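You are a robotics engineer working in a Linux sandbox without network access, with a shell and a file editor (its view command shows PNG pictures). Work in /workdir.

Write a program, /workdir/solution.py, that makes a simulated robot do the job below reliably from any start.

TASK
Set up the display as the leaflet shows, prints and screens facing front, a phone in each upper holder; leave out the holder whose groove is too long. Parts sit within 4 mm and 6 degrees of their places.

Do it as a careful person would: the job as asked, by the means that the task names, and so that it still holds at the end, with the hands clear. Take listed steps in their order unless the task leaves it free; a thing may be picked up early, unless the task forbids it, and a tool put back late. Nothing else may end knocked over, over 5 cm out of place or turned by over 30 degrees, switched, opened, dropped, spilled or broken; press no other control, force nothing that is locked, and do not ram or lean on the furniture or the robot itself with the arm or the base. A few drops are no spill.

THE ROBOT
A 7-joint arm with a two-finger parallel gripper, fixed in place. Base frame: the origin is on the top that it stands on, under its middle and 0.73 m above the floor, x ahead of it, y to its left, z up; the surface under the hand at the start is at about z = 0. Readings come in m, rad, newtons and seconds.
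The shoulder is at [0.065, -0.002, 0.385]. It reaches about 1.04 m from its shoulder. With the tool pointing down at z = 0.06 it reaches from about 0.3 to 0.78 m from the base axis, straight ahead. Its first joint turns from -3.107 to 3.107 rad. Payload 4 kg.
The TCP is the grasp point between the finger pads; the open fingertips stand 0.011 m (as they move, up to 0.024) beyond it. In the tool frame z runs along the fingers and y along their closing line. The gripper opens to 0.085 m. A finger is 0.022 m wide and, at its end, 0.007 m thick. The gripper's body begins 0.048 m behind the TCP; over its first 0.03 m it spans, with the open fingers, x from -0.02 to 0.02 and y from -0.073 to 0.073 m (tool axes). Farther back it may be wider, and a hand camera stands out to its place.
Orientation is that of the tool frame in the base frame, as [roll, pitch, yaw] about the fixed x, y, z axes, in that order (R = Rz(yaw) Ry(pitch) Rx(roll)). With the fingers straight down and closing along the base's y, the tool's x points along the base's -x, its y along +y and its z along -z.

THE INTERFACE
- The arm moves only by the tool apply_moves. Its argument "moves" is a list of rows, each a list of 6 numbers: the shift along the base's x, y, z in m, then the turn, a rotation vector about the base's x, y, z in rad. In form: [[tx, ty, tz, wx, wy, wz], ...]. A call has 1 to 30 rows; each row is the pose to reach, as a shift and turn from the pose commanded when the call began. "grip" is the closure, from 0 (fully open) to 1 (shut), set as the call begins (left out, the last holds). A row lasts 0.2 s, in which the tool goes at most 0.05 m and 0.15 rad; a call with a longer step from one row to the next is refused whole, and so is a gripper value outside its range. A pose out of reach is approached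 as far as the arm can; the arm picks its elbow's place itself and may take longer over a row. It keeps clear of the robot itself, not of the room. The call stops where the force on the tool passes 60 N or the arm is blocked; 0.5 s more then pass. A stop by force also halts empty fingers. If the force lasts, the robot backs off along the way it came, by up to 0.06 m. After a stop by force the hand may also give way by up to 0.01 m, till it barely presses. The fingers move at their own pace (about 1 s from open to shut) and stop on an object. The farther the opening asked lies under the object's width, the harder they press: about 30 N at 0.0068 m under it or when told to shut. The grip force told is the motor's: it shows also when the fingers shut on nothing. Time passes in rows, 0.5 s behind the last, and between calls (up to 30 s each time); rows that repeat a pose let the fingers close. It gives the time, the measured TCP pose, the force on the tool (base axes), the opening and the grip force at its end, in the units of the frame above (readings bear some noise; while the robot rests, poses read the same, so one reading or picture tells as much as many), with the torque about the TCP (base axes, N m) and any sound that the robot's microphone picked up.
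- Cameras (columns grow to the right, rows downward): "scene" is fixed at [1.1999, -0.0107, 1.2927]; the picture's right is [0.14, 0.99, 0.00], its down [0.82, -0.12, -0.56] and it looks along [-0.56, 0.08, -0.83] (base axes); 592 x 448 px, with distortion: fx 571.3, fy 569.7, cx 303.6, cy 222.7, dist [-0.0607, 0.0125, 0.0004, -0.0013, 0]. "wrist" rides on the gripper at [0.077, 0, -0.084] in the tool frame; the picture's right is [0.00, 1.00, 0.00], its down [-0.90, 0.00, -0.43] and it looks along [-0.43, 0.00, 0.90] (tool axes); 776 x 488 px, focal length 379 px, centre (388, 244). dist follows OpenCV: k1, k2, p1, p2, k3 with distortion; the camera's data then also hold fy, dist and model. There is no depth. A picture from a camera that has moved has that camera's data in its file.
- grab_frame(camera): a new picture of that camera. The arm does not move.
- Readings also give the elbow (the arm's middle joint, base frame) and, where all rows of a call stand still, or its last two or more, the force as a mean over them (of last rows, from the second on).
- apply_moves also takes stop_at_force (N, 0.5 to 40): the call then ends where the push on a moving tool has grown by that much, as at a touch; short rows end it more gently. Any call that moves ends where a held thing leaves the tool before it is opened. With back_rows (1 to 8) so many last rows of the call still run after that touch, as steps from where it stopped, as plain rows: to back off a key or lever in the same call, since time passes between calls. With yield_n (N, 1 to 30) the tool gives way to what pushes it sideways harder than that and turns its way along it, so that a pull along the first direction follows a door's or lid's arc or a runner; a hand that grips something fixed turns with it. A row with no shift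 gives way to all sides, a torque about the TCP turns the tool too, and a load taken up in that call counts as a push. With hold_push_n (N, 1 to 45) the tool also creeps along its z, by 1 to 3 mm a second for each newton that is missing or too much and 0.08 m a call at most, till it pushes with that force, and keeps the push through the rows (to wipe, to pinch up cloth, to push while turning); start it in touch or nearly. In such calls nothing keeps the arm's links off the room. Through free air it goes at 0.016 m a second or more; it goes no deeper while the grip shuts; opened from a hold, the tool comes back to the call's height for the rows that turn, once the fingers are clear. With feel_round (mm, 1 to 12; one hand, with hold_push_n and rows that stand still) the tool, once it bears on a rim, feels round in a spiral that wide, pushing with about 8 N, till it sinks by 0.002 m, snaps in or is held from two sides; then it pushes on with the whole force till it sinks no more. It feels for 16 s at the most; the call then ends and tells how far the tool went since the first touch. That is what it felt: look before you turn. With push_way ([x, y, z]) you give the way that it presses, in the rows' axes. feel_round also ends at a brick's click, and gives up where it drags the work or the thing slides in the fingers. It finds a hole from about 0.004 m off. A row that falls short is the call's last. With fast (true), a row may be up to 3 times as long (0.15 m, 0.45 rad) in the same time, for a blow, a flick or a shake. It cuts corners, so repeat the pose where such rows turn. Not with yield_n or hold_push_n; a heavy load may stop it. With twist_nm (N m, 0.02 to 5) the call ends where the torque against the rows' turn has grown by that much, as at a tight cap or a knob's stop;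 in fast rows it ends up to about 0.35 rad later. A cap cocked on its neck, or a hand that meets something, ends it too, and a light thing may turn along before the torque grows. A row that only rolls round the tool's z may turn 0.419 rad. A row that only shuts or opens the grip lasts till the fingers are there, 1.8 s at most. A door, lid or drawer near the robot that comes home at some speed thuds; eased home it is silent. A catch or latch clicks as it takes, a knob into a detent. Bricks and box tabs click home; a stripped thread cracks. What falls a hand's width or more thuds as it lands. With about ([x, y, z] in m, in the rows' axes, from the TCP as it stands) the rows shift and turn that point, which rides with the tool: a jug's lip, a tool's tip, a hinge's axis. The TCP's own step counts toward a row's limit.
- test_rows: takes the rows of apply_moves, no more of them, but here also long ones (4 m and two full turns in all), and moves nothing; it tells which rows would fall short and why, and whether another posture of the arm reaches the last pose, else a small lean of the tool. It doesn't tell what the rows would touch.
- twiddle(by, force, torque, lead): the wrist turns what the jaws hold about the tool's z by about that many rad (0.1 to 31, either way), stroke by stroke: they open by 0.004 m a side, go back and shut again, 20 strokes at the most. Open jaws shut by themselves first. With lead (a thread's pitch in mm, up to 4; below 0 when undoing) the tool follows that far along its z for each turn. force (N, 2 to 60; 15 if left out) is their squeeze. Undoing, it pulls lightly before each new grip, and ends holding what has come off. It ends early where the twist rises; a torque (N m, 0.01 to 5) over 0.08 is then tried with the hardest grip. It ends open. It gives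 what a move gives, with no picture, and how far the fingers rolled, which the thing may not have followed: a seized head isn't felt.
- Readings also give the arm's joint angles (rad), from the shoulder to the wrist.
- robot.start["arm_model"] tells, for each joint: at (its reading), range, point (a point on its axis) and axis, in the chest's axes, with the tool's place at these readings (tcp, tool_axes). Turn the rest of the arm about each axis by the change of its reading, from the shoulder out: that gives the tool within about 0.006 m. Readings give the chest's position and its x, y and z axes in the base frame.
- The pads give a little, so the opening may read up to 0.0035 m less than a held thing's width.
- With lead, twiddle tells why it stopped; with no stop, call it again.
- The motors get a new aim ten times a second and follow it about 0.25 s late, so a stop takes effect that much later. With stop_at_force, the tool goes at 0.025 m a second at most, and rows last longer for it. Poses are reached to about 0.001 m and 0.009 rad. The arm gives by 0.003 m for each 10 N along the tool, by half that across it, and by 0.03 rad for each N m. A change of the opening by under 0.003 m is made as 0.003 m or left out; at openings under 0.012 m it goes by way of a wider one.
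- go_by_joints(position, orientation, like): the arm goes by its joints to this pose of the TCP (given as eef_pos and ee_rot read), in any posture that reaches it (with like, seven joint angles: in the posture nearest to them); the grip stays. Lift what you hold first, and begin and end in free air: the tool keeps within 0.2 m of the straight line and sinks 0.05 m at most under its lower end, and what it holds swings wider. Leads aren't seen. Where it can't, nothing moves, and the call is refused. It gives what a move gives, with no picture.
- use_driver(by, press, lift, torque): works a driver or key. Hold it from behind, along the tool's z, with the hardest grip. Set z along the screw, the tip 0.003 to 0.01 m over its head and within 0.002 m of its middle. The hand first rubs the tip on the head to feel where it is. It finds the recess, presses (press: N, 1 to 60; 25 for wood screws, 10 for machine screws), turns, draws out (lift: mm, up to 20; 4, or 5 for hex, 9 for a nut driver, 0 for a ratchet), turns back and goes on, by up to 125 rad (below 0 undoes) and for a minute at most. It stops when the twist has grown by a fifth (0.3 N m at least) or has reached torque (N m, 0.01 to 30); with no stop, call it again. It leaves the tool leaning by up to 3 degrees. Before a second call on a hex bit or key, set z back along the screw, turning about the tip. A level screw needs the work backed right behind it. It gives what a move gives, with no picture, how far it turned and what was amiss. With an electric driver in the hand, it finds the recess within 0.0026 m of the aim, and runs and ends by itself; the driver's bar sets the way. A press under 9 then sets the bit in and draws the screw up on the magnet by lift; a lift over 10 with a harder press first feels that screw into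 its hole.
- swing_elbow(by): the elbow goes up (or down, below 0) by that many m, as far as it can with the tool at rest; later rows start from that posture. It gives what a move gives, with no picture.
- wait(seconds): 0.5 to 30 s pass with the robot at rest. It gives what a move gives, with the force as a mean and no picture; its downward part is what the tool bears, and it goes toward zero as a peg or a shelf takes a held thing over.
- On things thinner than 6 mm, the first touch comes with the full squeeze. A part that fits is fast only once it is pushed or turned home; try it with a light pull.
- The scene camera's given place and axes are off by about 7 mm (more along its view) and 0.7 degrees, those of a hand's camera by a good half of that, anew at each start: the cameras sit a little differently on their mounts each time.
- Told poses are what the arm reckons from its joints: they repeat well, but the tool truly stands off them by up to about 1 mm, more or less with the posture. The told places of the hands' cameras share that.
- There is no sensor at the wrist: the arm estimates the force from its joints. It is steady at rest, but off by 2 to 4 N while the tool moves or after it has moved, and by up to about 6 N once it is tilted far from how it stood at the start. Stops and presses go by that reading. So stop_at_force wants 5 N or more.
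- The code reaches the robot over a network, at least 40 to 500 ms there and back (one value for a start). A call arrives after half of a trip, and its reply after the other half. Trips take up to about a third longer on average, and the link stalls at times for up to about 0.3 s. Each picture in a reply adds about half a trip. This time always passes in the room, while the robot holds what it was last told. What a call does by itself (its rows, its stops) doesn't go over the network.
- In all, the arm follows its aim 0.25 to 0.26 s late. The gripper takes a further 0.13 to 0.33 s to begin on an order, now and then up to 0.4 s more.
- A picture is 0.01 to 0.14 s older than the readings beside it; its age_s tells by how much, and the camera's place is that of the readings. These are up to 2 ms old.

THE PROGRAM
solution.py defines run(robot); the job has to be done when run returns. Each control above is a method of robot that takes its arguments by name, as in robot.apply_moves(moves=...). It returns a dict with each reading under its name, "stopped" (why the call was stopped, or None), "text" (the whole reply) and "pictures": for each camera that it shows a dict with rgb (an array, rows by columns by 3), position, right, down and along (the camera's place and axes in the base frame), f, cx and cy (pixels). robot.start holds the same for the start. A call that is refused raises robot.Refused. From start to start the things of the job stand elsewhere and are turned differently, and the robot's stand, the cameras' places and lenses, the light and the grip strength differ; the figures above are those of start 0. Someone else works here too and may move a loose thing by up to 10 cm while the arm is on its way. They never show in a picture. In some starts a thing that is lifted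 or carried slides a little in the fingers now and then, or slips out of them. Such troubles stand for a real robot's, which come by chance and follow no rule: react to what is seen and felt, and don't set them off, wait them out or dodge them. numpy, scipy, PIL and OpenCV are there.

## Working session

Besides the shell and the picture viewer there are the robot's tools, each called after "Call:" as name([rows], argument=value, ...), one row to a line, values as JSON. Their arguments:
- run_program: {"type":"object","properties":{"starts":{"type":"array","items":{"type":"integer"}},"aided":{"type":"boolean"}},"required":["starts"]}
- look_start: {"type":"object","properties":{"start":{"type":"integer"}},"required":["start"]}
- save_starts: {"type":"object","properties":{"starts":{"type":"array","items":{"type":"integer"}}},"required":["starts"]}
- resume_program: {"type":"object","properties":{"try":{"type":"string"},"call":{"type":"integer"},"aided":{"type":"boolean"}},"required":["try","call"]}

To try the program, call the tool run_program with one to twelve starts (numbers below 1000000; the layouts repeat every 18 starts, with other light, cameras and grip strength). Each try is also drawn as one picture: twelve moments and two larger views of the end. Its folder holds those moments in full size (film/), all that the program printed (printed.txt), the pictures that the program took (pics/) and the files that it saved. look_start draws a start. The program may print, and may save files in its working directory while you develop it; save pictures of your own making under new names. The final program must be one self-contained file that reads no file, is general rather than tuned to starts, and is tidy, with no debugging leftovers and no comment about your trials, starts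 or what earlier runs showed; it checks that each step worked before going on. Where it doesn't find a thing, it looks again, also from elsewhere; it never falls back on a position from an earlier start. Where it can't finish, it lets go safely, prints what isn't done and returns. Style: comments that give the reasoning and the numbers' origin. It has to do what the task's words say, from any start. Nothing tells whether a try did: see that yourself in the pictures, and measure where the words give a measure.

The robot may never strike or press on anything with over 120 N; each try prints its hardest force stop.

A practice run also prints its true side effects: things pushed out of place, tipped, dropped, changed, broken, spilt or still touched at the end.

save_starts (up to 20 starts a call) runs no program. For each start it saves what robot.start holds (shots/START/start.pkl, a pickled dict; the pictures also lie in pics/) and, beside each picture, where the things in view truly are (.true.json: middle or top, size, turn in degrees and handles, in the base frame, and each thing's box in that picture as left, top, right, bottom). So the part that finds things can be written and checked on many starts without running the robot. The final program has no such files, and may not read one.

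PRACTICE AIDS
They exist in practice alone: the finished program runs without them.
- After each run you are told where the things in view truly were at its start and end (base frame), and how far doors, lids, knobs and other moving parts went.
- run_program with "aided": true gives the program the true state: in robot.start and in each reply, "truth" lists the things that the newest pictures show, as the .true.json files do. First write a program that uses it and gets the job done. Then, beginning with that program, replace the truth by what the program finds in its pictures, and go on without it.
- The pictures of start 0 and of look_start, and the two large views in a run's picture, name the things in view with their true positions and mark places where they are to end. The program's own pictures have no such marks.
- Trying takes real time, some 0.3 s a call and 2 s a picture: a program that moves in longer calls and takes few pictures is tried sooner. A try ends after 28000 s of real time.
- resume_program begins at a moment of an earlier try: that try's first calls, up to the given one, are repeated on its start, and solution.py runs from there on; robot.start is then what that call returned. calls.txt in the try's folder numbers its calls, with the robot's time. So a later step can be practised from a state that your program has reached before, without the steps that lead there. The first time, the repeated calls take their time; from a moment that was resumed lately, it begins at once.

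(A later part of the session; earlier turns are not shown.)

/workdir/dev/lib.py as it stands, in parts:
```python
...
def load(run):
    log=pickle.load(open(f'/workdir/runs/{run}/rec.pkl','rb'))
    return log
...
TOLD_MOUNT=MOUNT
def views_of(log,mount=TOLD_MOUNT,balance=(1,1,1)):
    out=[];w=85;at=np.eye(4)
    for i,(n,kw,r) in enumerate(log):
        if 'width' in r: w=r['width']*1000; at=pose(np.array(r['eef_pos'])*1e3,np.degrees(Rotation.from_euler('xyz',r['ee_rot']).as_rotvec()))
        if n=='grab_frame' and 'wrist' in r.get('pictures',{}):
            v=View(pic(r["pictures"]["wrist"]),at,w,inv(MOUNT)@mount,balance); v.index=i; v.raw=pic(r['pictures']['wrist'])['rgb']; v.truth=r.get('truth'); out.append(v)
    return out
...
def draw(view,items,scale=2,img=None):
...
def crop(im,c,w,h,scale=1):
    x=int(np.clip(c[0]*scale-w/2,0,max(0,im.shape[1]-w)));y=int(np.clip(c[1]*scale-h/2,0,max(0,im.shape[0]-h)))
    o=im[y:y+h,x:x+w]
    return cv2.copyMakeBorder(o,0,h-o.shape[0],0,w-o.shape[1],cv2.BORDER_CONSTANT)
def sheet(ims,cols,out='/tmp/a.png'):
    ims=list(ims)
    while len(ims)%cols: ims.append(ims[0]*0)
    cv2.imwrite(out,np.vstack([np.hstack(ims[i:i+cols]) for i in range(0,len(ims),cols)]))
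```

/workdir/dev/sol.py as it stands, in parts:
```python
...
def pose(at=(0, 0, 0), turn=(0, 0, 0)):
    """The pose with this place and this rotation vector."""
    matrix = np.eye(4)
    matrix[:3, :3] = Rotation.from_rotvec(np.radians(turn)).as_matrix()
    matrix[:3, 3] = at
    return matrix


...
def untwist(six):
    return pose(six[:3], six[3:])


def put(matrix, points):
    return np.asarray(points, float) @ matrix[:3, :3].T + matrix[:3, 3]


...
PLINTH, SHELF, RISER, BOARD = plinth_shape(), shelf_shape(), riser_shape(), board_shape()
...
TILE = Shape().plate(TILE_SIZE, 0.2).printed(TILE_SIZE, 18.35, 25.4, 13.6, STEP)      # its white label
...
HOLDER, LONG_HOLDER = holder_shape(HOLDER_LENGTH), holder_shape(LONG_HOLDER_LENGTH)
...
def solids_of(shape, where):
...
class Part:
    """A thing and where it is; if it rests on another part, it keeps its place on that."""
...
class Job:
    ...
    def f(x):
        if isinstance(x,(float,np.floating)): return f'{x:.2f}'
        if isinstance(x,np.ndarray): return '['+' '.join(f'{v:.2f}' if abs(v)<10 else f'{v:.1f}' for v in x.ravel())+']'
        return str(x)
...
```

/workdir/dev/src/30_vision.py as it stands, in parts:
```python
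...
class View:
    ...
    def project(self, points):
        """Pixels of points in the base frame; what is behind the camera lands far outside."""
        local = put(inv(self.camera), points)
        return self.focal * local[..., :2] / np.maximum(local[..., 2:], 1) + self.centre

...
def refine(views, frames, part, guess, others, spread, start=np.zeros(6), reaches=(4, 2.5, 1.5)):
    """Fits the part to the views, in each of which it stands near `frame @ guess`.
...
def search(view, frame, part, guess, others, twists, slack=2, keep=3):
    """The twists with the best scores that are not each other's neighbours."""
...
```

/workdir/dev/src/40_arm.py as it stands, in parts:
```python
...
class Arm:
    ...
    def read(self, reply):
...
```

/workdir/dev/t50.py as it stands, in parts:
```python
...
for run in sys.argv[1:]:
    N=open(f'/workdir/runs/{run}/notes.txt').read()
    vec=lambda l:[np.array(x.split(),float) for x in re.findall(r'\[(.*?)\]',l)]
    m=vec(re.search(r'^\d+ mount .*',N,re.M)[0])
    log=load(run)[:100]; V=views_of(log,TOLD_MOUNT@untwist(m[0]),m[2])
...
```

Call:
run_program(starts=[155,137,106,160,161,162,163,164,165,166,167,168], aided=true)

```text
start 155: the program ran to its end; ended at 636 s after 310 calls; force stops 0; side effects: none; picture: runs/056_start155/film.png
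truly, at the start (base frame, m): display riser middle [0.362, -0.38, 0.057], turned 90.0 degrees; display riser middle [0.362, -0.322, 0.057], turned 90.0 degrees; display shelf middle [0.462, -0.493, 0.029], turned 180.0 degrees; green sign middle [0.457, -0.353, 0.062], turned 90.0 degrees; dummy phone middle [0.347, 0.115, 0.085], turned 90.0 degrees; yellow phone holder middle [0.443, 0.1, 0.033], turned 91.0 degrees; yellow name tile middle [0.592, -0.393, 0.027], turned 90.0 degrees; dummy phone middle [0.347, 0.23, 0.085], turned 90.0 degrees; purple phone holder middle [0.57, 0.175, 0.033], turned 0.0 degrees; purple name tile middle [0.592, -0.318, 0.027], turned 90.0 degrees; white phone holder middle [0.542, 0.08, 0.033], turned -77.0 degrees; white name tile middle [0.532, -0.393, 0.027], turned 90.0 degrees; red phone holder middle [0.45, 0.247, 0.032], turned 13.0 degrees; red name tile middle [0.532, -0.318, 0.027], turned 90.0 degrees; display plinth middle [0.442, -0.125, 0.021], turned 90.0 degrees; display ware board middle [0.462, -0.125, 0.021], turned 90.0 degrees
truly, at the end (base frame, m): display riser middle [0.379, -0.26, 0.062], turned 90.0 degrees; display riser middle [0.379, 0.01, 0.062], turned 90.0 degrees; display shelf middle [0.38, -0.126, 0.112], turned 90.0 degrees; green sign middle [0.38, -0.126, 0.165], turned 90.0 degrees; dummy phone middle [0.347, 0.115, 0.085], turned 90.0 degrees; yellow phone holder middle [0.367, -0.211, 0.125], turned 0.0 degrees; yellow name tile middle [0.426, -0.21, 0.114], turned 90.0 degrees; dummy phone middle [0.347, 0.23, 0.085], turned 90.0 degrees; purple phone holder middle [0.368, -0.04, 0.125], turned 0.0 degrees; purple name tile middle [0.426, -0.041, 0.114], turned 90.0 degrees;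 white phone holder middle [0.494, -0.185, 0.048], turned 0.0 degrees; white name tile middle [0.551, -0.185, 0.037], turned 90.0 degrees; red phone holder middle [0.492, -0.065, 0.047], turned 0.0 degrees; red name tile middle [0.551, -0.065, 0.037], turned 90.0 degrees
Stopped: no grasp takes the white name tile to its place
Not in place: white name tile, phone, phone.

start 137: the program ran to its end; ended at 2126 s after 1042 calls; force stops 0; side effects: none; picture: runs/056_start137/film.png
truly, at the start (base frame, m): display riser middle [0.362, -0.38, 0.057], turned 90.0 degrees; display riser middle [0.362, -0.322, 0.057], turned 90.0 degrees; display shelf middle [0.462, -0.493, 0.029], turned -180.0 degrees; green sign middle [0.457, -0.353, 0.062], turned 90.0 degrees; dummy phone middle [0.347, 0.115, 0.085], turned 90.0 degrees; yellow phone holder middle [0.443, 0.1, 0.033], turned 91.0 degrees; yellow name tile middle [0.592, -0.393, 0.027], turned 90.0 degrees; dummy phone middle [0.347, 0.23, 0.085], turned 90.0 degrees; purple phone holder middle [0.57, 0.175, 0.033], turned 0.0 degrees; purple name tile middle [0.592, -0.318, 0.027], turned 90.0 degrees; white phone holder middle [0.541, 0.08, 0.033], turned -77.0 degrees; white name tile middle [0.532, -0.393, 0.027], turned 90.0 degrees; red phone holder middle [0.45, 0.247, 0.032], turned 13.0 degrees; red name tile middle [0.532, -0.318, 0.027], turned 90.0 degrees; display leaflet middle [0.15, -0.492, 0.133], turned 89.0 degrees; display plinth middle [0.442, -0.125, 0.021], turned 90.0 degrees
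truly, at the end (base frame, m): display riser middle [0.379, -0.26, 0.061], turned 90.0 degrees; display shelf middle [0.379, -0.125, 0.112], turned 90.0 degrees; green sign middle [0.38, -0.125, 0.165], turned 90.0 degrees; dummy phone middle [0.353, -0.209, 0.179], turned 90.0 degrees; yellow phone holder middle [0.367, -0.21, 0.125], turned -1.0 degrees; yellow name tile middle [0.426, -0.21, 0.114], turned 90.0 degrees; dummy phone middle [0.347, 0.23, 0.085], turned 90.0 degrees; purple phone holder middle [0.367, -0.04, 0.125], turned 0.0 degrees; purple name tile middle [0.426, -0.04, 0.114], turned 90.0 degrees; white phone holder middle [0.492, -0.184, 0.048], turned 0.0 degrees; white name tile middle [0.541, -0.185, 0.038], turned -90.0 degrees; red phone holder middle [0.492, -0.064, 0.047], turned -1.0 degrees; red name tile middle [0.55, -0.064, 0.037], turned 90.0 degrees; display plinth middle [0.442, -0.125, 0.021], turned 90.0 degrees
riser: it slipped out of the fingers
white name tile: it missed its place
white name tile: it missed its place
white name tile: it is not where it was
white name tile: it is not where it was
Stopped: the white name tile is not to be found
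Not in place: white name tile, phone.

start 106: the program ran to its end; ended at 743 s after 360 calls; force stops 0; side effects: none; picture: runs/056_start106/film.png
truly, at the start (base frame, m): display riser middle [0.383, -0.013, 0.057], turned 135.0 degrees; display riser middle [0.342, 0.028, 0.057], turned 135.0 degrees; display shelf middle [0.607, -0.036, 0.029], turned 53.0 degrees; green sign middle [0.431, 0.074, 0.062], turned 135.0 degrees; dummy phone middle [0.022, 0.327, 0.085], turned 135.0 degrees; yellow phone holder middle [0.113, 0.395, 0.033], turned -148.0 degrees; yellow name tile middle [0.555, 0.141, 0.027], turned 135.0 degrees; dummy phone middle [-0.059, 0.408, 0.085], turned 135.0 degrees; purple phone holder middle [0.138, 0.527, 0.033], turned 45.0 degrees; purple name tile middle [0.502, 0.194, 0.027], turned 135.0 degrees; white phone holder middle [0.201, 0.463, 0.033], turned 45.0 degrees; white name tile middle [0.513, 0.098, 0.027], turned 135.0 degrees; red phone holder middle [-0.004, 0.513, 0.032], turned 45.0 degrees; red name tile middle [0.46, 0.152, 0.027], turned 135.0 degrees; display plinth middle [0.259, 0.224, 0.021], turned 135.0 degrees; display ware board middle [0.274, 0.238, 0.021], turned 135.0 degrees
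truly, at the end (base frame, m): display riser middle [0.329, 0.103, 0.061], turned 135.0 degrees; display shelf middle [0.233, 0.199, 0.112], turned 135.0 degrees; green sign middle [0.233, 0.199, 0.165], turned 135.0 degrees; dummy phone middle [0.275, 0.119, 0.179], turned 135.0 degrees; yellow phone holder middle [0.285, 0.13, 0.125], turned 45.0 degrees; yellow name tile middle [0.326, 0.172, 0.114], turned 135.0 degrees; dummy phone middle [0.152, 0.237, 0.179], turned 135.0 degrees; purple phone holder middle [0.162, 0.249, 0.125], turned 45.0 degrees; purple name tile middle [0.205, 0.291, 0.114], turned 135.0 degrees; white phone holder middle [0.356, 0.236, 0.048], turned 45.0 degrees; white name tile middle [0.397, 0.276, 0.037], turned 135.0 degrees; red phone holder middle [0.27, 0.321, 0.047], turned 45.0 degrees; red name tile middle [0.312, 0.362, 0.037], turned 135.0 degrees; display plinth middle [0.278, 0.243, 0.021], turned 135.0 degrees; display ware board middle [0.274, 0.239, 0.021], turned 135.0 degrees
The display is set up.

start 160: the program ran to its end; ended at 676 s after 357 calls; force stops 0; side effects: none; picture: runs/056_start160/film.png
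truly, at the start (base frame, m): display riser middle [0.383, -0.013, 0.057], turned 135.0 degrees; display riser middle [0.342, 0.028, 0.057], turned 135.0 degrees; display shelf middle [0.607, -0.036, 0.029], turned 53.0 degrees; green sign middle [0.431, 0.074, 0.062], turned 135.0 degrees; dummy phone middle [0.023, 0.327, 0.085], turned 135.0 degrees; yellow phone holder middle [0.113, 0.395, 0.033], turned -148.0 degrees; yellow name tile middle [0.555, 0.141, 0.027], turned 135.0 degrees; dummy phone middle [-0.059, 0.408, 0.085], turned 135.0 degrees; purple phone holder middle [0.138, 0.527, 0.033], turned 45.0 degrees; purple name tile middle [0.502, 0.194, 0.027], turned 135.0 degrees; white phone holder middle [0.201, 0.463, 0.033], turned 45.0 degrees; white name tile middle [0.513, 0.098, 0.027], turned 135.0 degrees; red phone holder middle [-0.004, 0.513, 0.032], turned 45.0 degrees; red name tile middle [0.46, 0.151, 0.027], turned 135.0 degrees; display leaflet middle [0.283, -0.227, 0.133], turned 144.0 degrees
truly, at the end (base frame, m): display riser middle [0.328, 0.102, 0.061], turned 135.0 degrees; display riser middle [0.138, 0.294, 0.061], turned 135.0 degrees; display shelf middle [0.233, 0.199, 0.112], turned 135.0 degrees; green sign middle [0.233, 0.198, 0.165], turned 135.0 degrees; dummy phone middle [0.274, 0.12, 0.179], turned 135.0 degrees; yellow phone holder middle [0.285, 0.13, 0.125], turned 45.0 degrees; yellow name tile middle [0.326, 0.171, 0.114], turned 135.0 degrees; dummy phone middle [0.152, 0.239, 0.179], turned 133.0 degrees; purple phone holder middle [0.163, 0.249, 0.125], turned 43.0 degrees; purple name tile middle [0.206, 0.292, 0.114], turned 134.0 degrees; white phone holder middle [0.356, 0.236, 0.048],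 turned 44.0 degrees; white name tile middle [0.397, 0.277, 0.037], turned 135.0 degrees; red phone holder middle [0.27, 0.321, 0.047], turned 44.0 degrees; red name tile middle [0.312, 0.362, 0.037], turned 135.0 degrees; display plinth middle [0.278, 0.243, 0.021], turned 135.0 degrees; display ware board middle [0.274, 0.238, 0.021], turned 135.0 degrees
phone: it slid in the fingers
The display is set up.

start 161: the program ran to its end; ended at 683 s after 348 calls; force stops 0; side effects: none; picture: runs/056_start161/film.png
truly, at the start (base frame, m): display riser middle [0.212, -0.38, 0.057], turned 90.0 degrees; display riser middle [0.212, -0.322, 0.057], turned 90.0 degrees; display shelf middle [0.312, -0.493, 0.029], turned 180.0 degrees; green sign middle [0.307, -0.353, 0.062], turned 90.0 degrees; dummy phone middle [0.197, 0.115, 0.085], turned 90.0 degrees; yellow phone holder middle [0.31, 0.085, 0.033], turned 0.0 degrees; yellow name tile middle [0.442, -0.393, 0.027], turned 90.0 degrees; dummy phone middle [0.197, 0.23, 0.085], turned 90.0 degrees; purple phone holder middle [0.42, 0.175, 0.033], turned 0.0 degrees; purple name tile middle [0.442, -0.318, 0.027], turned 90.0 degrees; white phone holder middle [0.42, 0.085, 0.033], turned 0.0 degrees; white name tile middle [0.382, -0.393, 0.027], turned 90.0 degrees; red phone holder middle [0.31, 0.265, 0.032], turned 0.0 degrees; red name tile middle [0.382, -0.318, 0.027], turned 90.0 degrees; display leaflet middle [-0.001, -0.486, 0.133], turned 88.0 degrees
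truly, at the end (base frame, m): display riser middle [0.229, -0.26, 0.061], turned 90.0 degrees; display riser middle [0.229, 0.01, 0.061], turned 90.0 degrees; display shelf middle [0.23, -0.126, 0.112], turned 90.0 degrees; green sign middle [0.229, -0.125, 0.165], turned 90.0 degrees; dummy phone middle [0.203, -0.211, 0.179], turned 90.0 degrees; yellow phone holder middle [0.217, -0.211, 0.125], turned 0.0 degrees; yellow name tile middle [0.276, -0.211, 0.114], turned 90.0 degrees; dummy phone middle [0.202, -0.04, 0.179], turned 90.0 degrees; purple phone holder middle [0.217, -0.04, 0.125], turned 0.0 degrees; purple name tile middle [0.276, -0.041, 0.114], turned 90.0 degrees; white phone holder middle [0.343, -0.185, 0.048], turned 0.0 degrees; white name tile middle [0.4, -0.185, 0.037], turned 89.0 degrees; red phone holder middle [0.342, -0.065, 0.047], turned 0.0 degrees; red name tile middle [0.401, -0.065, 0.037], turned 90.0 degrees; display plinth middle [0.292, -0.125, 0.021], turned 90.0 degrees; display ware board middle [0.312, -0.125, 0.021], turned 90.0 degrees
The display is set up.

start 162: the program ran to its end; ended at 640 s after 335 calls; force stops 0; side effects: none; picture: runs/056_start162/film.png
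truly, at the start (base frame, m): display riser middle [0.454, -0.013, 0.057], turned 135.0 degrees; display riser middle [0.413, 0.028, 0.057], turned 135.0 degrees; display shelf middle [0.605, -0.022, 0.029], turned -135.0 degrees; green sign middle [0.502, 0.074, 0.062], turned 135.0 degrees; dummy phone middle [0.093, 0.327, 0.085], turned 135.0 degrees; yellow phone holder middle [0.194, 0.385, 0.033], turned 45.0 degrees; yellow name tile middle [0.626, 0.141, 0.027], turned 135.0 degrees; dummy phone middle [0.012, 0.408, 0.085], turned 135.0 degrees; purple phone holder middle [0.209, 0.527, 0.033], turned 45.0 degrees; purple name tile middle [0.573, 0.194, 0.027], turned 135.0 degrees; white phone holder middle [0.272, 0.463, 0.033], turned 45.0 degrees; white name tile middle [0.583, 0.098, 0.027], turned 135.0 degrees; red phone holder middle [0.067, 0.513, 0.032], turned 45.0 degrees; red name tile middle [0.53, 0.151, 0.027], turned 135.0 degrees; display plinth middle [0.33, 0.224, 0.021], turned 135.0 degrees; display ware board middle [0.344, 0.238, 0.021], turned 135.0 degrees
truly, at the end (base frame, m): display riser middle [0.381, 0.084, 0.061], turned 135.0 degrees; display riser middle [0.19, 0.275, 0.061], turned 135.0 degrees; display shelf middle [0.286, 0.18, 0.112], turned 135.0 degrees; green sign middle [0.286, 0.18, 0.165], turned 135.0 degrees; dummy phone middle [0.326, 0.099, 0.179], turned 135.0 degrees; yellow phone holder middle [0.336, 0.11, 0.125], turned 44.0 degrees; yellow name tile middle [0.379, 0.151, 0.114], turned 134.0 degrees; dummy phone middle [0.205, 0.219, 0.179], turned 135.0 degrees; purple phone holder middle [0.216, 0.231, 0.125], turned 45.0 degrees; purple name tile middle [0.259, 0.273, 0.114], turned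 134.0 degrees; white phone holder middle [0.409, 0.218, 0.048], turned 45.0 degrees; white name tile middle [0.45, 0.258, 0.037], turned 135.0 degrees; red phone holder middle [0.323, 0.302, 0.047], turned 44.0 degrees; red name tile middle [0.365, 0.344, 0.037], turned 135.0 degrees; display plinth middle [0.33, 0.224, 0.021], turned 135.0 degrees; display ware board middle [0.344, 0.238, 0.021], turned 135.0 degrees
The display is set up.

start 163: the program ran to its end; ended at 830 s after 430 calls; force stops 0; side effects: none; picture: runs/056_start163/film.png
truly, at the start (base frame, m): display riser middle [0.383, -0.013, 0.057], turned 135.0 degrees; display riser middle [0.342, 0.028, 0.057], turned 135.0 degrees; display shelf middle [0.534, -0.022, 0.029], turned -135.0 degrees; green sign middle [0.431, 0.074, 0.062], turned 135.0 degrees; dummy phone middle [0.022, 0.327, 0.085], turned 135.0 degrees; yellow phone holder middle [0.124, 0.385, 0.033], turned 45.0 degrees; yellow name tile middle [0.555, 0.141, 0.027], turned 135.0 degrees; dummy phone middle [-0.059, 0.408, 0.085], turned 135.0 degrees; purple phone holder middle [0.138, 0.527, 0.033], turned 45.0 degrees; purple name tile middle [0.502, 0.194, 0.027], turned 135.0 degrees; white phone holder middle [0.201, 0.463, 0.033], turned 45.0 degrees; white name tile middle [0.513, 0.098, 0.027], turned 135.0 degrees; red phone holder middle [-0.004, 0.513, 0.032], turned 45.0 degrees; red name tile middle [0.46, 0.152, 0.027], turned 135.0 degrees; display plinth middle [0.259, 0.224, 0.021], turned 135.0 degrees; long yellow phone holder middle [0.072, 0.588, 0.033], turned 45.0 degrees
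truly, at the end (base frame, m): display riser middle [0.329, 0.103, 0.061], turned 135.0 degrees; display shelf middle [0.234, 0.198, 0.112], turned 135.0 degrees; green sign middle [0.235, 0.199, 0.165], turned 135.0 degrees; dummy phone middle [0.276, 0.12, 0.179], turned 135.0 degrees; yellow phone holder middle [0.286, 0.13, 0.125], turned 45.0 degrees; yellow name tile middle [0.327, 0.171, 0.114], turned 135.0 degrees; dummy phone middle [0.154, 0.239, 0.179], turned 135.0 degrees; purple phone holder middle [0.165, 0.25, 0.125], turned 45.0 degrees; purple name tile middle [0.207, 0.291, 0.114], turned 135.0 degrees; white phone holder middle [0.356, 0.237, 0.048], turned 45.0 degrees; white name tile middle [0.397, 0.277, 0.037], turned 135.0 degrees; red phone holder middle [0.271, 0.321, 0.047], turned 45.0 degrees; red name tile middle [0.312, 0.362, 0.037], turned 135.0 degrees; display plinth middle [0.278, 0.243, 0.021], turned 135.0 degrees; display ware board middle [0.274, 0.238, 0.021], turned 135.0 degrees
yellow holder: it slipped out of the fingers
phone: it slid in the fingers
The display is set up.

start 164: the program ran to its end; ended at 657 s after 354 calls; force stops 0; side effects: none; picture: runs/056_start164/film.png
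truly, at the start (base frame, m): display riser middle [0.489, -0.048, 0.057], turned 135.0 degrees; display riser middle [0.448, -0.007, 0.057], turned 135.0 degrees; display shelf middle [0.64, -0.057, 0.029], turned -135.0 degrees; green sign middle [0.537, 0.038, 0.062], turned 135.0 degrees; dummy phone middle [0.129, 0.291, 0.085], turned 135.0 degrees; yellow phone holder middle [0.232, 0.345, 0.033], turned -125.0 degrees; yellow name tile middle [0.661, 0.106, 0.027], turned 135.0 degrees; dummy phone middle [0.047, 0.373, 0.085], turned 135.0 degrees; purple phone holder middle [0.244, 0.492, 0.033], turned 45.0 degrees; purple name tile middle [0.608, 0.159, 0.027], turned 135.0 degrees; white phone holder middle [0.307, 0.428, 0.033], turned 45.0 degrees; white name tile middle [0.619, 0.063, 0.027], turned 135.0 degrees; red phone holder middle [0.098, 0.465, 0.032], turned -20.0 degrees; red name tile middle [0.566, 0.116, 0.027], turned 135.0 degrees; long yellow phone holder middle [0.178, 0.553, 0.033], turned 45.0 degrees; display plinth middle [0.365, 0.189, 0.021], turned 135.0 degrees
truly, at the end (base frame, m): display riser middle [0.417, 0.049, 0.061], turned 135.0 degrees; display shelf middle [0.322, 0.144, 0.112], turned 135.0 degrees; green sign middle [0.322, 0.145, 0.165], turned 135.0 degrees; dummy phone middle [0.363, 0.065, 0.179], turned 135.0 degrees; yellow phone holder middle [0.373, 0.075, 0.125], turned 45.0 degrees; yellow name tile middle [0.414, 0.117, 0.114], turned 135.0 degrees; dummy phone middle [0.241, 0.184, 0.179], turned 136.0 degrees; purple phone holder middle [0.252, 0.196, 0.125], turned 46.0 degrees; purple name tile middle [0.295, 0.237, 0.114], turned 135.0 degrees; white phone holder middle [0.443, 0.182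, 0.048], turned 45.0 degrees; white name tile middle [0.485, 0.223, 0.037], turned 135.0 degrees; red phone holder middle [0.358, 0.267, 0.047], turned 45.0 degrees; red name tile middle [0.4, 0.309, 0.037], turned 135.0 degrees; display plinth middle [0.366, 0.189, 0.021], turned 135.0 degrees; display ware board middle [0.38, 0.203, 0.021], turned 135.0 degrees
The display is set up.

start 165: the program ran to its end; ended at 673 s after 343 calls; force stops 0; side effects: none; picture: runs/056_start165/film.png
truly, at the start (base frame, m): display riser middle [0.383, -0.013, 0.057], turned 135.0 degrees; display riser middle [0.342, 0.028, 0.057], turned 135.0 degrees; display shelf middle [0.564, -0.069, 0.029], turned 37.0 degrees; green sign middle [0.431, 0.074, 0.062], turned 135.0 degrees; dummy phone middle [0.022, 0.327, 0.085], turned 135.0 degrees; yellow phone holder middle [0.124, 0.385, 0.033], turned 45.0 degrees; yellow name tile middle [0.555, 0.141, 0.027], turned 135.0 degrees; dummy phone middle [-0.059, 0.408, 0.085], turned 135.0 degrees; purple phone holder middle [0.138, 0.527, 0.033], turned 45.0 degrees; purple name tile middle [0.502, 0.194, 0.027], turned 135.0 degrees; white phone holder middle [0.201, 0.463, 0.033], turned 45.0 degrees; white name tile middle [0.513, 0.098, 0.027], turned 135.0 degrees; red phone holder middle [-0.009, 0.495, 0.032], turned 139.0 degrees; red name tile middle [0.46, 0.152, 0.027], turned 135.0 degrees; display leaflet middle [0.288, -0.248, 0.133], turned 143.0 degrees
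truly, at the end (base frame, m): display riser middle [0.328, 0.101, 0.061], turned 135.0 degrees; display shelf middle [0.233, 0.198, 0.112], turned 135.0 degrees; green sign middle [0.233, 0.198, 0.165], turned 135.0 degrees; dummy phone middle [0.276, 0.119, 0.179], turned 135.0 degrees; yellow phone holder middle [0.285, 0.13, 0.125], turned 45.0 degrees; yellow name tile middle [0.326, 0.17, 0.114], turned 135.0 degrees; dummy phone middle [0.152, 0.237, 0.179], turned 135.0 degrees; purple phone holder middle [0.163, 0.248, 0.125], turned 45.0 degrees; purple name tile middle [0.205, 0.291, 0.114], turned 135.0 degrees; white phone holder middle [0.356, 0.235, 0.048], turned 45.0 degrees; white name tile middle [0.396, 0.276, 0.037], turned 135.0 degrees; red phone holder middle [0.27, 0.319, 0.047], turned 45.0 degrees; red name tile middle [0.312, 0.36, 0.037], turned 135.0 degrees; display plinth middle [0.278, 0.242, 0.021], turned 135.0 degrees; display ware board middle [0.274, 0.239, 0.021], turned 135.0 degrees
The display is set up.

start 166: the program ran to its end; ended at 657 s after 349 calls; force stops 0; side effects: none; picture: runs/056_start166/film.png
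truly, at the start (base frame, m): display riser middle [0.212, -0.33, 0.057], turned 90.0 degrees; display riser middle [0.212, -0.272, 0.057], turned 90.0 degrees; display shelf middle [0.339, -0.496, 0.029], turned 21.0 degrees; green sign middle [0.307, -0.303, 0.062], turned 90.0 degrees; dummy phone middle [0.197, 0.165, 0.085], turned 90.0 degrees; yellow phone holder middle [0.31, 0.135, 0.033], turned 0.0 degrees; yellow name tile middle [0.442, -0.343, 0.027], turned 90.0 degrees; dummy phone middle [0.197, 0.28, 0.085], turned 90.0 degrees; purple phone holder middle [0.391, 0.217, 0.033], turned -11.0 degrees; purple name tile middle [0.442, -0.268, 0.027], turned 90.0 degrees; white phone holder middle [0.42, 0.135, 0.033], turned 0.0 degrees; white name tile middle [0.382, -0.343, 0.027], turned 90.0 degrees; red phone holder middle [0.297, 0.316, 0.032], turned -46.0 degrees; red name tile middle [0.382, -0.268, 0.027], turned 90.0 degrees; display leaflet middle [0.008, -0.43, 0.133], turned 93.0 degrees
truly, at the end (base frame, m): display riser middle [0.229, -0.21, 0.061], turned 90.0 degrees; display riser middle [0.228, 0.06, 0.061], turned 90.0 degrees; display shelf middle [0.229, -0.076, 0.112], turned 90.0 degrees; green sign middle [0.229, -0.076, 0.165], turned 90.0 degrees; dummy phone middle [0.202, -0.162, 0.179], turned 90.0 degrees; yellow phone holder middle [0.217, -0.161, 0.125], turned 0.0 degrees; yellow name tile middle [0.275, -0.16, 0.114], turned 90.0 degrees; dummy phone middle [0.201, 0.01, 0.179], turned 91.0 degrees; purple phone holder middle [0.216, 0.011, 0.125], turned 1.0 degrees; purple name tile middle [0.275, 0.01, 0.114], turned 90.0 degrees; white phone holder middle [0.342, -0.136, 0.048], turned -1.0 degrees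; white name tile middle [0.4, -0.135, 0.037], turned 90.0 degrees; red phone holder middle [0.342, -0.015, 0.047], turned -1.0 degrees; red name tile middle [0.401, -0.015, 0.037], turned 90.0 degrees; display plinth middle [0.292, -0.075, 0.021], turned 90.0 degrees; display ware board middle [0.312, -0.075, 0.021], turned 90.0 degrees
riser: it slid in the fingers
The display is set up.

start 167: the program ran to its end; ended at 812 s after 420 calls; force stops 0; side effects: none; picture: runs/056_start167/film.png
truly, at the start (base frame, m): display riser middle [0.212, -0.28, 0.057], turned 90.0 degrees; display riser middle [0.212, -0.222, 0.057], turned 90.0 degrees; display shelf middle [0.312, -0.393, 0.029], turned 180.0 degrees; green sign middle [0.307, -0.253, 0.062], turned 90.0 degrees; dummy phone middle [0.197, 0.215, 0.085], turned 90.0 degrees; yellow phone holder middle [0.31, 0.185, 0.033], turned 0.0 degrees; yellow name tile middle [0.442, -0.293, 0.027], turned 90.0 degrees; dummy phone middle [0.197, 0.33, 0.085], turned 90.0 degrees; purple phone holder middle [0.42, 0.275, 0.033], turned 0.0 degrees; purple name tile middle [0.442, -0.218, 0.027], turned 90.0 degrees; white phone holder middle [0.42, 0.185, 0.033], turned 0.0 degrees; white name tile middle [0.382, -0.293, 0.027], turned 90.0 degrees; red phone holder middle [0.304, 0.376, 0.032], turned -92.0 degrees; red name tile middle [0.382, -0.218, 0.027], turned 90.0 degrees; display plinth middle [0.292, -0.025, 0.021], turned 90.0 degrees
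truly, at the end (base frame, m): display riser middle [0.229, -0.16, 0.061], turned 90.0 degrees; display riser middle [0.229, 0.11, 0.061], turned 90.0 degrees; display shelf middle [0.229, -0.024, 0.112], turned 90.0 degrees; green sign middle [0.23, -0.024, 0.165], turned 90.0 degrees; dummy phone middle [0.202, -0.109, 0.179], turned 90.0 degrees; yellow phone holder middle [0.217, -0.109, 0.125], turned 0.0 degrees; yellow name tile middle [0.274, -0.109, 0.114], turned 90.0 degrees; dummy phone middle [0.2, 0.06, 0.179], turned 90.0 degrees; purple phone holder middle [0.216, 0.061, 0.125], turned 0.0 degrees; purple name tile middle [0.276, 0.061, 0.114], turned 90.0 degrees; white phone holder middle [0.343, -0.085, 0.048], turned -1.0 degrees; white name tile middle [0.4, -0.084, 0.037], turned 90.0 degrees; red phone holder middle [0.342, 0.036, 0.047], turned 0.0 degrees; red name tile middle [0.401, 0.035, 0.037], turned 90.0 degrees; display plinth middle [0.292, -0.025, 0.021], turned 90.0 degrees; display ware board middle [0.312, -0.025, 0.021], turned 90.0 degrees
shelf: it slipped out of the fingers
The display is set up.

start 168: the program ran to its end; ended at 684 s after 345 calls; force stops 0; side effects: none; picture: runs/056_start168/film.png
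truly, at the start (base frame, m): display riser middle [0.454, -0.013, 0.057], turned 135.0 degrees; display riser middle [0.413, 0.028, 0.057], turned 135.0 degrees; display shelf middle [0.605, -0.022, 0.029], turned -135.0 degrees; green sign middle [0.502, 0.074, 0.062], turned 135.0 degrees; dummy phone middle [0.093, 0.327, 0.085], turned 135.0 degrees; yellow phone holder middle [0.194, 0.385, 0.033], turned 45.0 degrees; yellow name tile middle [0.626, 0.141, 0.027], turned 135.0 degrees; dummy phone middle [0.012, 0.408, 0.085], turned 135.0 degrees; purple phone holder middle [0.208, 0.527, 0.033], turned 45.0 degrees; purple name tile middle [0.573, 0.194, 0.027], turned 135.0 degrees; white phone holder middle [0.272, 0.463, 0.033], turned 45.0 degrees; white name tile middle [0.583, 0.099, 0.027], turned 135.0 degrees; red phone holder middle [0.067, 0.513, 0.032], turned 45.0 degrees; red name tile middle [0.53, 0.152, 0.027], turned 135.0 degrees; long yellow phone holder middle [0.142, 0.588, 0.033], turned 45.0 degrees; display plinth middle [0.33, 0.224, 0.021], turned 135.0 degrees
truly, at the end (base frame, m): display riser middle [0.381, 0.085, 0.061], turned 135.0 degrees; display riser middle [0.191, 0.275, 0.061], turned 135.0 degrees; display shelf middle [0.287, 0.18, 0.112], turned 135.0 degrees; green sign middle [0.286, 0.18, 0.165], turned 135.0 degrees; dummy phone middle [0.328, 0.101, 0.179], turned 135.0 degrees; yellow phone holder middle [0.338, 0.111, 0.125], turned 45.0 degrees; yellow name tile middle [0.38, 0.153, 0.114], turned 135.0 degrees; dummy phone middle [0.207, 0.22, 0.179], turned 135.0 degrees; purple phone holder middle [0.217, 0.232, 0.125], turned 45.0 degrees; purple name tile middle [0.259, 0.273, 0.114], turned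 135.0 degrees; white phone holder middle [0.408, 0.218, 0.048], turned 44.0 degrees; white name tile middle [0.45, 0.259, 0.037], turned 135.0 degrees; red phone holder middle [0.323, 0.302, 0.047], turned 44.0 degrees; red name tile middle [0.365, 0.344, 0.037], turned 135.0 degrees; display plinth middle [0.33, 0.225, 0.021], turned 135.0 degrees; display ware board middle [0.344, 0.238, 0.021], turned 135.0 degrees
The display is set up.
```

```bash
cd /workdir/dev; echo 155; grep -n "white name\|STOPPED\|TROUBLE" ../runs/056_start155/notes.txt | cut -c1-170 | head -30; echo; awk '/grasp white name tile/&&!f{f=1} f{print; if(++n>14)exit}' ../runs/056_start155/notes.txt | cut -c1-170; echo 137;  awk '/grasp white name tile/&&!f{f=1} f{print; if(++n>22)exit}' ../runs/056_start137/notes.txt | cut -c1-170; grep "white name\|STOPPED\|TROUBLE" ../runs/056_start137/notes.txt | grep -v "held\| fit " | cut -c1-170 | head -40
```

```text
155
171:252 grasp white name tile 0.00 [0.00 0.00 37.0] -90.00 0.00
172:255 fit white name tile [-1.95 1.11 0.01 0.02 -0.01 0.12] 0.95 97
174:261 held white name tile [-0.25 0.09 -0.10 -0.07 0.04 0.11] 0.92 124
175:263 held white name tile [0.24 0.11 0.18 -0.05 0.11 0.07] 0.92 124
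176:265 held white name tile [-0.30 -0.27 -0.01 0.00 0.05 0.05] 0.98 124
180:271 fit white name tile [0.28 -0.31 -0.00 -0.09 0.00 -0.21] 1.00 97
181:271 rests white name tile [0.28 -0.31 -0.00 -0.09 0.00 -0.21] [0.41 0.23]
210:295 fit white name tile [-2.97 -0.41 -14.3 -3.94 -0.30 -0.24] 0.78 106
211:295 rests white name tile [-2.97 -0.41 -14.3 -3.94 -0.30 -0.24] [14.6 3.96]
214:295 TROUBLE giveup white name tile
215:302 fit white name tile [-1.11 -1.99 1.55 2.30 -0.41 -0.76] 0.68 153
216:302 fit white name tile [1.90 -2.08 -0.00 0.03 -0.01 -0.22] 0.25 111
217:302 plate white name tile 0 []
220:309 fit white name tile [2.43 3.95 3.84 10.5 0.25 0.58] 0.76 119
223:309 TROUBLE giveup white name tile
224:309 STOPPED Traceback (most recent call last):
245:<run_path>.GiveUp: no grasp takes the white name tile to its place

252 grasp white name tile 0.00 [0.00 0.00 37.0] -90.00 0.00
255 fit white name tile [-1.95 1.11 0.01 0.02 -0.01 0.12] 0.95 97
259 gripped 48.00 [-0.20 -0.50 -0.10] [-0.05 -0.30 -0.74 0.02 0.17 -0.28]
261 held white name tile [-0.25 0.09 -0.10 -0.07 0.04 0.11] 0.92 124
263 held white name tile [0.24 0.11 0.18 -0.05 0.11 0.07] 0.92 124
265 held white name tile [-0.30 -0.27 -0.01 0.00 0.05 0.05] 0.98 124
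265 fit plinth [-1.74 1.36 0.74 -0.06 -0.02 -0.13] 0.98 370
267 down [0.00 0.00 0.00] [-0.02 0.12 0.52] [0.14 0.03 -0.15] [0.00 0.00 2.50]
271 fit plinth [0.05 0.15 -0.01 -0.01 -0.02 -0.00] 0.89 222
271 fit white name tile [0.28 -0.31 -0.00 -0.09 0.00 -0.21] 1.00 97
271 rests white name tile [0.28 -0.31 -0.00 -0.09 0.00 -0.21] [0.41 0.23]
271 grasp red name tile 1.06 [0.00 0.00 37.0] -90.00 0.00
273 fit red name tile [-1.78 0.99 0.01 -0.07 -0.01 0.04] 1.00 97
277 gripped 48.00 [0.50 -1.00 0.60] [0.24 -0.54 0.07 -0.34 0.20 0.04]
279 held red name tile [0.02 -0.01 0.21 0.03 -0.00 -0.02] 0.99 124
137
251 grasp white name tile 0.00 [0.00 0.00 37.0] -90.00 0.00
254 fit white name tile [-0.43 0.16 0.02 -0.01 -0.00 0.14] 1.00 102
258 gripped 48.10 [0.00 -0.40 0.60] [0.35 0.13 -0.17 -0.10 0.11 -0.35]
260 held white name tile [-0.35 -0.72 -0.16 0.06 0.08 0.04] 0.97 118
262 held white name tile [-0.06 0.02 -0.19 -0.02 0.10 0.00] 0.98 118
264 held white name tile [0.08 0.11 -0.12 -0.04 0.13 0.03] 0.98 119
264 fit plinth [-1.77 0.76 0.13 -0.03 0.03 -0.02] 0.94 359
266 down [0.00 0.00 0.00] [-0.02 -0.62 0.29] [-0.16 -0.03 0.30] [-1.40 0.00 0.90]
270 fit plinth [0.05 0.01 0.07 -0.02 -0.00 0.03] 0.78 207
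270 fit white name tile [0.23 -0.32 0.00 0.23 0.00 -0.02] 1.00 102
270 rests white name tile [0.23 -0.32 0.00 0.23 0.00 -0.02] [0.44 0.23]
270 grasp red name tile 0.56 [0.00 0.00 37.0] -90.00 0.00
272 fit red name tile [-0.35 0.55 0.01 -0.03 -0.00 0.09] 0.99 102
276 gripped 48.10 [-0.60 -0.20 -1.10] [0.34 0.31 -0.17 -0.22 -0.03 0.00]
278 held red name tile [-0.80 -0.37 2.91 0.00 -0.17 0.00] 0.99 127
280 held red name tile [-0.02 -0.38 -0.14 0.00 0.14 0.03] 0.97 120
282 held red name tile [-0.23 0.34 -0.13 -0.05 0.13 0.02] 0.98 127
282 fit plinth [-0.25 -0.00 -0.02 0.03 0.07 0.05] 0.86 330
285 down [0.00 0.00 0.00] [-0.09 0.22 6.27] [0.25 0.10 -0.22] [-0.20 -0.50 1.00]
287 down [0.00 0.00 0.00] [0.00 0.43 6.27] [0.25 0.10 0.24] [-0.70 0.30 0.40]
290 held red name tile [0.51 0.03 0.27 -0.04 0.16 0.01] 0.97 127
292 held red name tile [-0.07 -0.20 -0.11 0.02 0.13 -0.01] 0.97 120
292 fit plinth [-0.25 0.02 -0.18 0.02 0.05 -0.01] 0.87 327
38 TROUBLE riser it slipped out of the fingers
251 grasp white name tile 0.00 [0.00 0.00 37.0] -90.00 0.00
270 rests white name tile [0.23 -0.32 0.00 0.23 0.00 -0.02] [0.44 0.23]
324 rests white name tile [-2.08 -0.94 -14.5 -4.97 -0.16 0.04] [14.7 4.98]
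324 TROUBLE giveup white name tile
331 plate white name tile 0.84 [0.73 0.73 0.81 0.82 0.82 0.84]
331 fallen white name tile [-58.8 -88.6 39.7 -179.9 1.20 -1.63] [0.02 -0.00 -1.00]
331 restage white name tile 100 inf None
331 restage white name tile 100 inf None
331 restage white name tile 100 inf None
331 restage white name tile 100 inf None
331 restage white name tile 100 13.60 [180.0 -97.2 29.8 127.3 127.3 0.00]
331 grasp white name tile 0.00 [0.00 10.2 -10.4] 90.00 180.00
354 plate white name tile 0.84 [0.69 0.71 0.80 0.80 0.84 0.84]
354 fallen white name tile [182.3 -96.7 1.04 1.48 -0.34 91.1] [0.02 0.01 1.00]
354 grasp white name tile 0.00 [0.00 0.00 37.0] -90.00 0.00
375 rests white name tile [0.64 -0.05 -0.00 -0.09 0.00 -0.11] [0.64 0.14]
381 rests white name tile [-2.30 -0.13 -15.0 -3.45 -0.19 0.21] [15.2 3.46]
381 TROUBLE giveup white name tile
388 plate white name tile 0.84 [0.81 0.82 0.82 0.82 0.83 0.84]
388 fallen white name tile [-58.3 -88.2 10.8 -0.93 -1.02 179.5] [-0.01 -0.01 1.00]
388 grasp white name tile 2.51 [0.00 0.00 37.0] -90.00 0.00
508 TROUBLE white name tile it missed its place
536 grasp white name tile 2.57 [0.00 -1.46 36.9] -90.00 6.00
557 rests white name tile [-0.16 -0.61 -0.00 -0.16 -0.00 0.24] [0.59 0.29]
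563 rests white name tile [-0.16 0.49 0.01 1.04 -0.00 -0.14] [0.28 1.04]
592 rests white name tile [-2.38 -0.85 -14.8 -4.83 -0.15 -0.30] [15.0 4.85]
592 TROUBLE giveup white name tile
599 grasp white name tile 2.53 [0.00 0.00 37.0] -90.00 0.00
719 TROUBLE white name tile it missed its place
787 grasp white name tile 2.63 [0.00 -1.46 36.9] -90.00 6.00
789 TROUBLE white name tile it is not where it was
796 plate white name tile 0.80 [0.73 0.75 0.75 0.79 0.79 0.80]
796 fallen white name tile [-60.5 -84.0 45.5 171.8 0.52 15.6] [0.18 0.13 -0.98]
796 restage white name tile 100 19.03 [-315.0 -97.2 2.80 69.3 -69.3 -69.3]
796 grasp white name tile 19.03 [0.00 20.3 -0.32] 90.00 145.00
823 plate white name tile 0.94 [0.93 0.93 0.94 0.94 0.94 0.94]
823 fallen white name tile [-312.5 -98.3 1.97 63.0 -60.9 -73.9] [-0.02 0.98 0.17]
823 restage white name tile 100 inf None
823 restage white name tile 100 15.01 [-345.0 -16.2 2.80 69.3 69.3 69.3]
```

```bash
cd /workdir/dev; grep "^295 " ../runs/056_start155/notes.txt | cut -c1-150; grep "^324 " ../runs/056_start137/notes.txt | grep "plinth\|tile" | cut -c1-150
cat > t54.py <<'EOF'
from lib import *
import re
ims=[]
for run,i in (('056_start155',295),('056_start137',324)):
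    N=open(f'/workdir/runs/{run}/notes.txt').read()
    vec=lambda l:[np.array(x.split(),float) for x in re.findall(r'\[(.*?)\]',l)]
    m=vec(re.search(r'^\d+ mount .*',N,re.M)[0])
    log=load(run)[:i+1]; V=views_of(log,TOLD_MOUNT@untwist(m[0]),m[2])[-3:]
    P=untwist(m[1]); f=refine(V,[P]*3,Part('p',PLINTH,P),np.eye(4),[],(2,2,.5,.1,.1,.5)); P=P@untwist(f.offset)
    W=P@pose((-60,-108,10)); bad=W@untwist(vec(re.search(rf'^{i} rests white name.*',N,re.M)[0])[0])
    others=solids_of(PLINTH,P)+solids_of(HOLDER,P@pose((-60,-50,15)))
    part=Part('t',TILE,W)
    print(run,[refine(vs,[W]*len(vs),part,np.eye(4),others,(1.5,1.5,.1,1.05,.05,1)) for vs in (V,V[:1],V[1:2],V[2:])])
    for v in V:
        c=v.project(put(W,(0,0,15)))
        ims.append(crop(draw(v,[],5),c,330,300,5))
    for v in V:
        c=v.project(put(W,(0,0,15)))
        ims.append(crop(draw(v,[(TILE,W,(0,255,0)),(TILE,bad,(0,0,255))],5),c,330,300,5))
sheet(ims,3)
EOF
python3 t54.py
```

```text
295 fit plinth [1.26 -1.07 -0.47 -0.02 -0.06 0.06] 0.71 719
295 fit shelf [-0.68 -0.93 0.09 -0.00 -0.02 0.17] 0.81 1059
295 rests shelf [-0.68 -0.93 0.09 -0.00 -0.02 0.17] [1.16 0.18]
295 fit sign [-0.27 0.02 0.05 -0.31 -0.00 0.40] 0.94 598
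295 rests sign [-0.27 0.02 0.05 -0.31 -0.00 0.40] [0.41 0.51]
295 fit yellow holder [-1.02 0.20 -0.04 -0.00 -0.00 0.03] 0.76 192
295 rests yellow holder [-1.02 0.20 -0.04 -0.00 -0.00 0.03] [1.04 0.03]
295 fit purple holder [0.45 0.54 0.06 0.00 -0.00 0.02] 0.87 202
295 rests purple holder [0.45 0.54 0.06 0.00 -0.00 0.02] [0.70 0.02]
295 fit white holder [0.29 -1.76 -0.03 -0.00 0.00 -0.05] 0.85 214
295 rests white holder [0.29 -1.76 -0.03 -0.00 0.00 -0.05] [1.78 0.05]
295 fit red holder [-0.06 -0.51 0.02 -0.00 -0.00 -0.85] 0.67 184
295 rests red holder [-0.06 -0.51 0.02 -0.00 -0.00 -0.85] [0.51 0.85]
295 fit yellow name tile [0.15 0.01 -0.01 0.27 0.00 0.08] 0.91 177
295 rests yellow name tile [0.15 0.01 -0.01 0.27 0.00 0.08] [0.16 0.28]
295 fit purple name tile [-0.30 -0.42 0.01 0.15 0.00 0.08] 0.87 180
295 rests purple name tile [-0.30 -0.42 0.01 0.15 0.00 0.08] [0.55 0.17]
295 fit white name tile [-2.97 -0.41 -14.3 -3.94 -0.30 -0.24] 0.78 106
295 rests white name tile [-2.97 -0.41 -14.3 -3.94 -0.30 -0.24] [14.6 3.96]
295 fit red name tile [-0.30 -0.44 0.02 -0.17 0.00 0.02] 0.71 156
295 rests red name tile [-0.30 -0.44 0.02 -0.17 0.00 0.02] [0.50 0.17]
295 TROUBLE giveup white name tile
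324 fit plinth [1.98 -1.26 0.35 -0.04 -0.06 -0.09] 0.66 696
324 fit yellow name tile [0.48 0.23 -0.00 0.49 0.00 0.65] 0.92 167
324 rests yellow name tile [0.48 0.23 -0.00 0.49 0.00 0.65] [0.50 0.81]
324 fit purple name tile [0.15 -0.27 0.02 -0.18 0.00 -0.08] 0.76 157
324 rests purple name tile [0.15 -0.27 0.02 -0.18 0.00 -0.08] [0.27 0.20]
324 fit white name tile [-2.08 -0.94 -14.5 -4.97 -0.16 0.04] 0.83 106
324 rests white name tile [-2.08 -0.94 -14.5 -4.97 -0.16 0.04] [14.7 4.98]
324 fit red name tile [0.35 0.10 0.01 -0.23 0.00 0.01] 0.85 144
324 rests red name tile [0.35 0.10 0.01 -0.23 0.00 0.01] [0.38 0.23]
324 TROUBLE giveup white name tile
056_start155 [Fit(offset=array([-0.28,  0.71, -0.  ,  0.9 ,  0.  ,  0.06]), share=np.float64(0.6675279931093883), count=195), Fit(offset=array([ 0.08,  0.63,  0.  ,  0.03,  0.  , -0.21]), share=np.float64(0.7852161785216182), count=113), Fit(offset=array([ 0.34, -0.14,  0.  ,  0.04,  0.  , -0.14]), share=np.float64(1.0), count=25), Fit(offset=array([-0.31, -0.96,  0.  ,  0.48, -0.  , -0.24]), share=np.float64(0.7835051546391754), count=68)]
056_start137 [Fit(offset=array([ 0.17,  0.19,  0.03,  1.18, -0.  , -0.  ]), share=np.float64(0.52671816942447), count=177), Fit(offset=array([ 0.  ,  1.16,  0.  , -0.13,  0.  ,  0.19]), share=np.float64(0.7764876632801163), count=109), Fit(offset=array([ 0.34, -0.16, -0.  ,  0.04,  0.  ,  0.05]), share=np.float64(1.0), count=22), Fit(offset=array([-0.63, -1.32,  0.  , -0.28,  0.  ,  0.21]), share=np.float64(0.8015463917525775), count=68)]
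```

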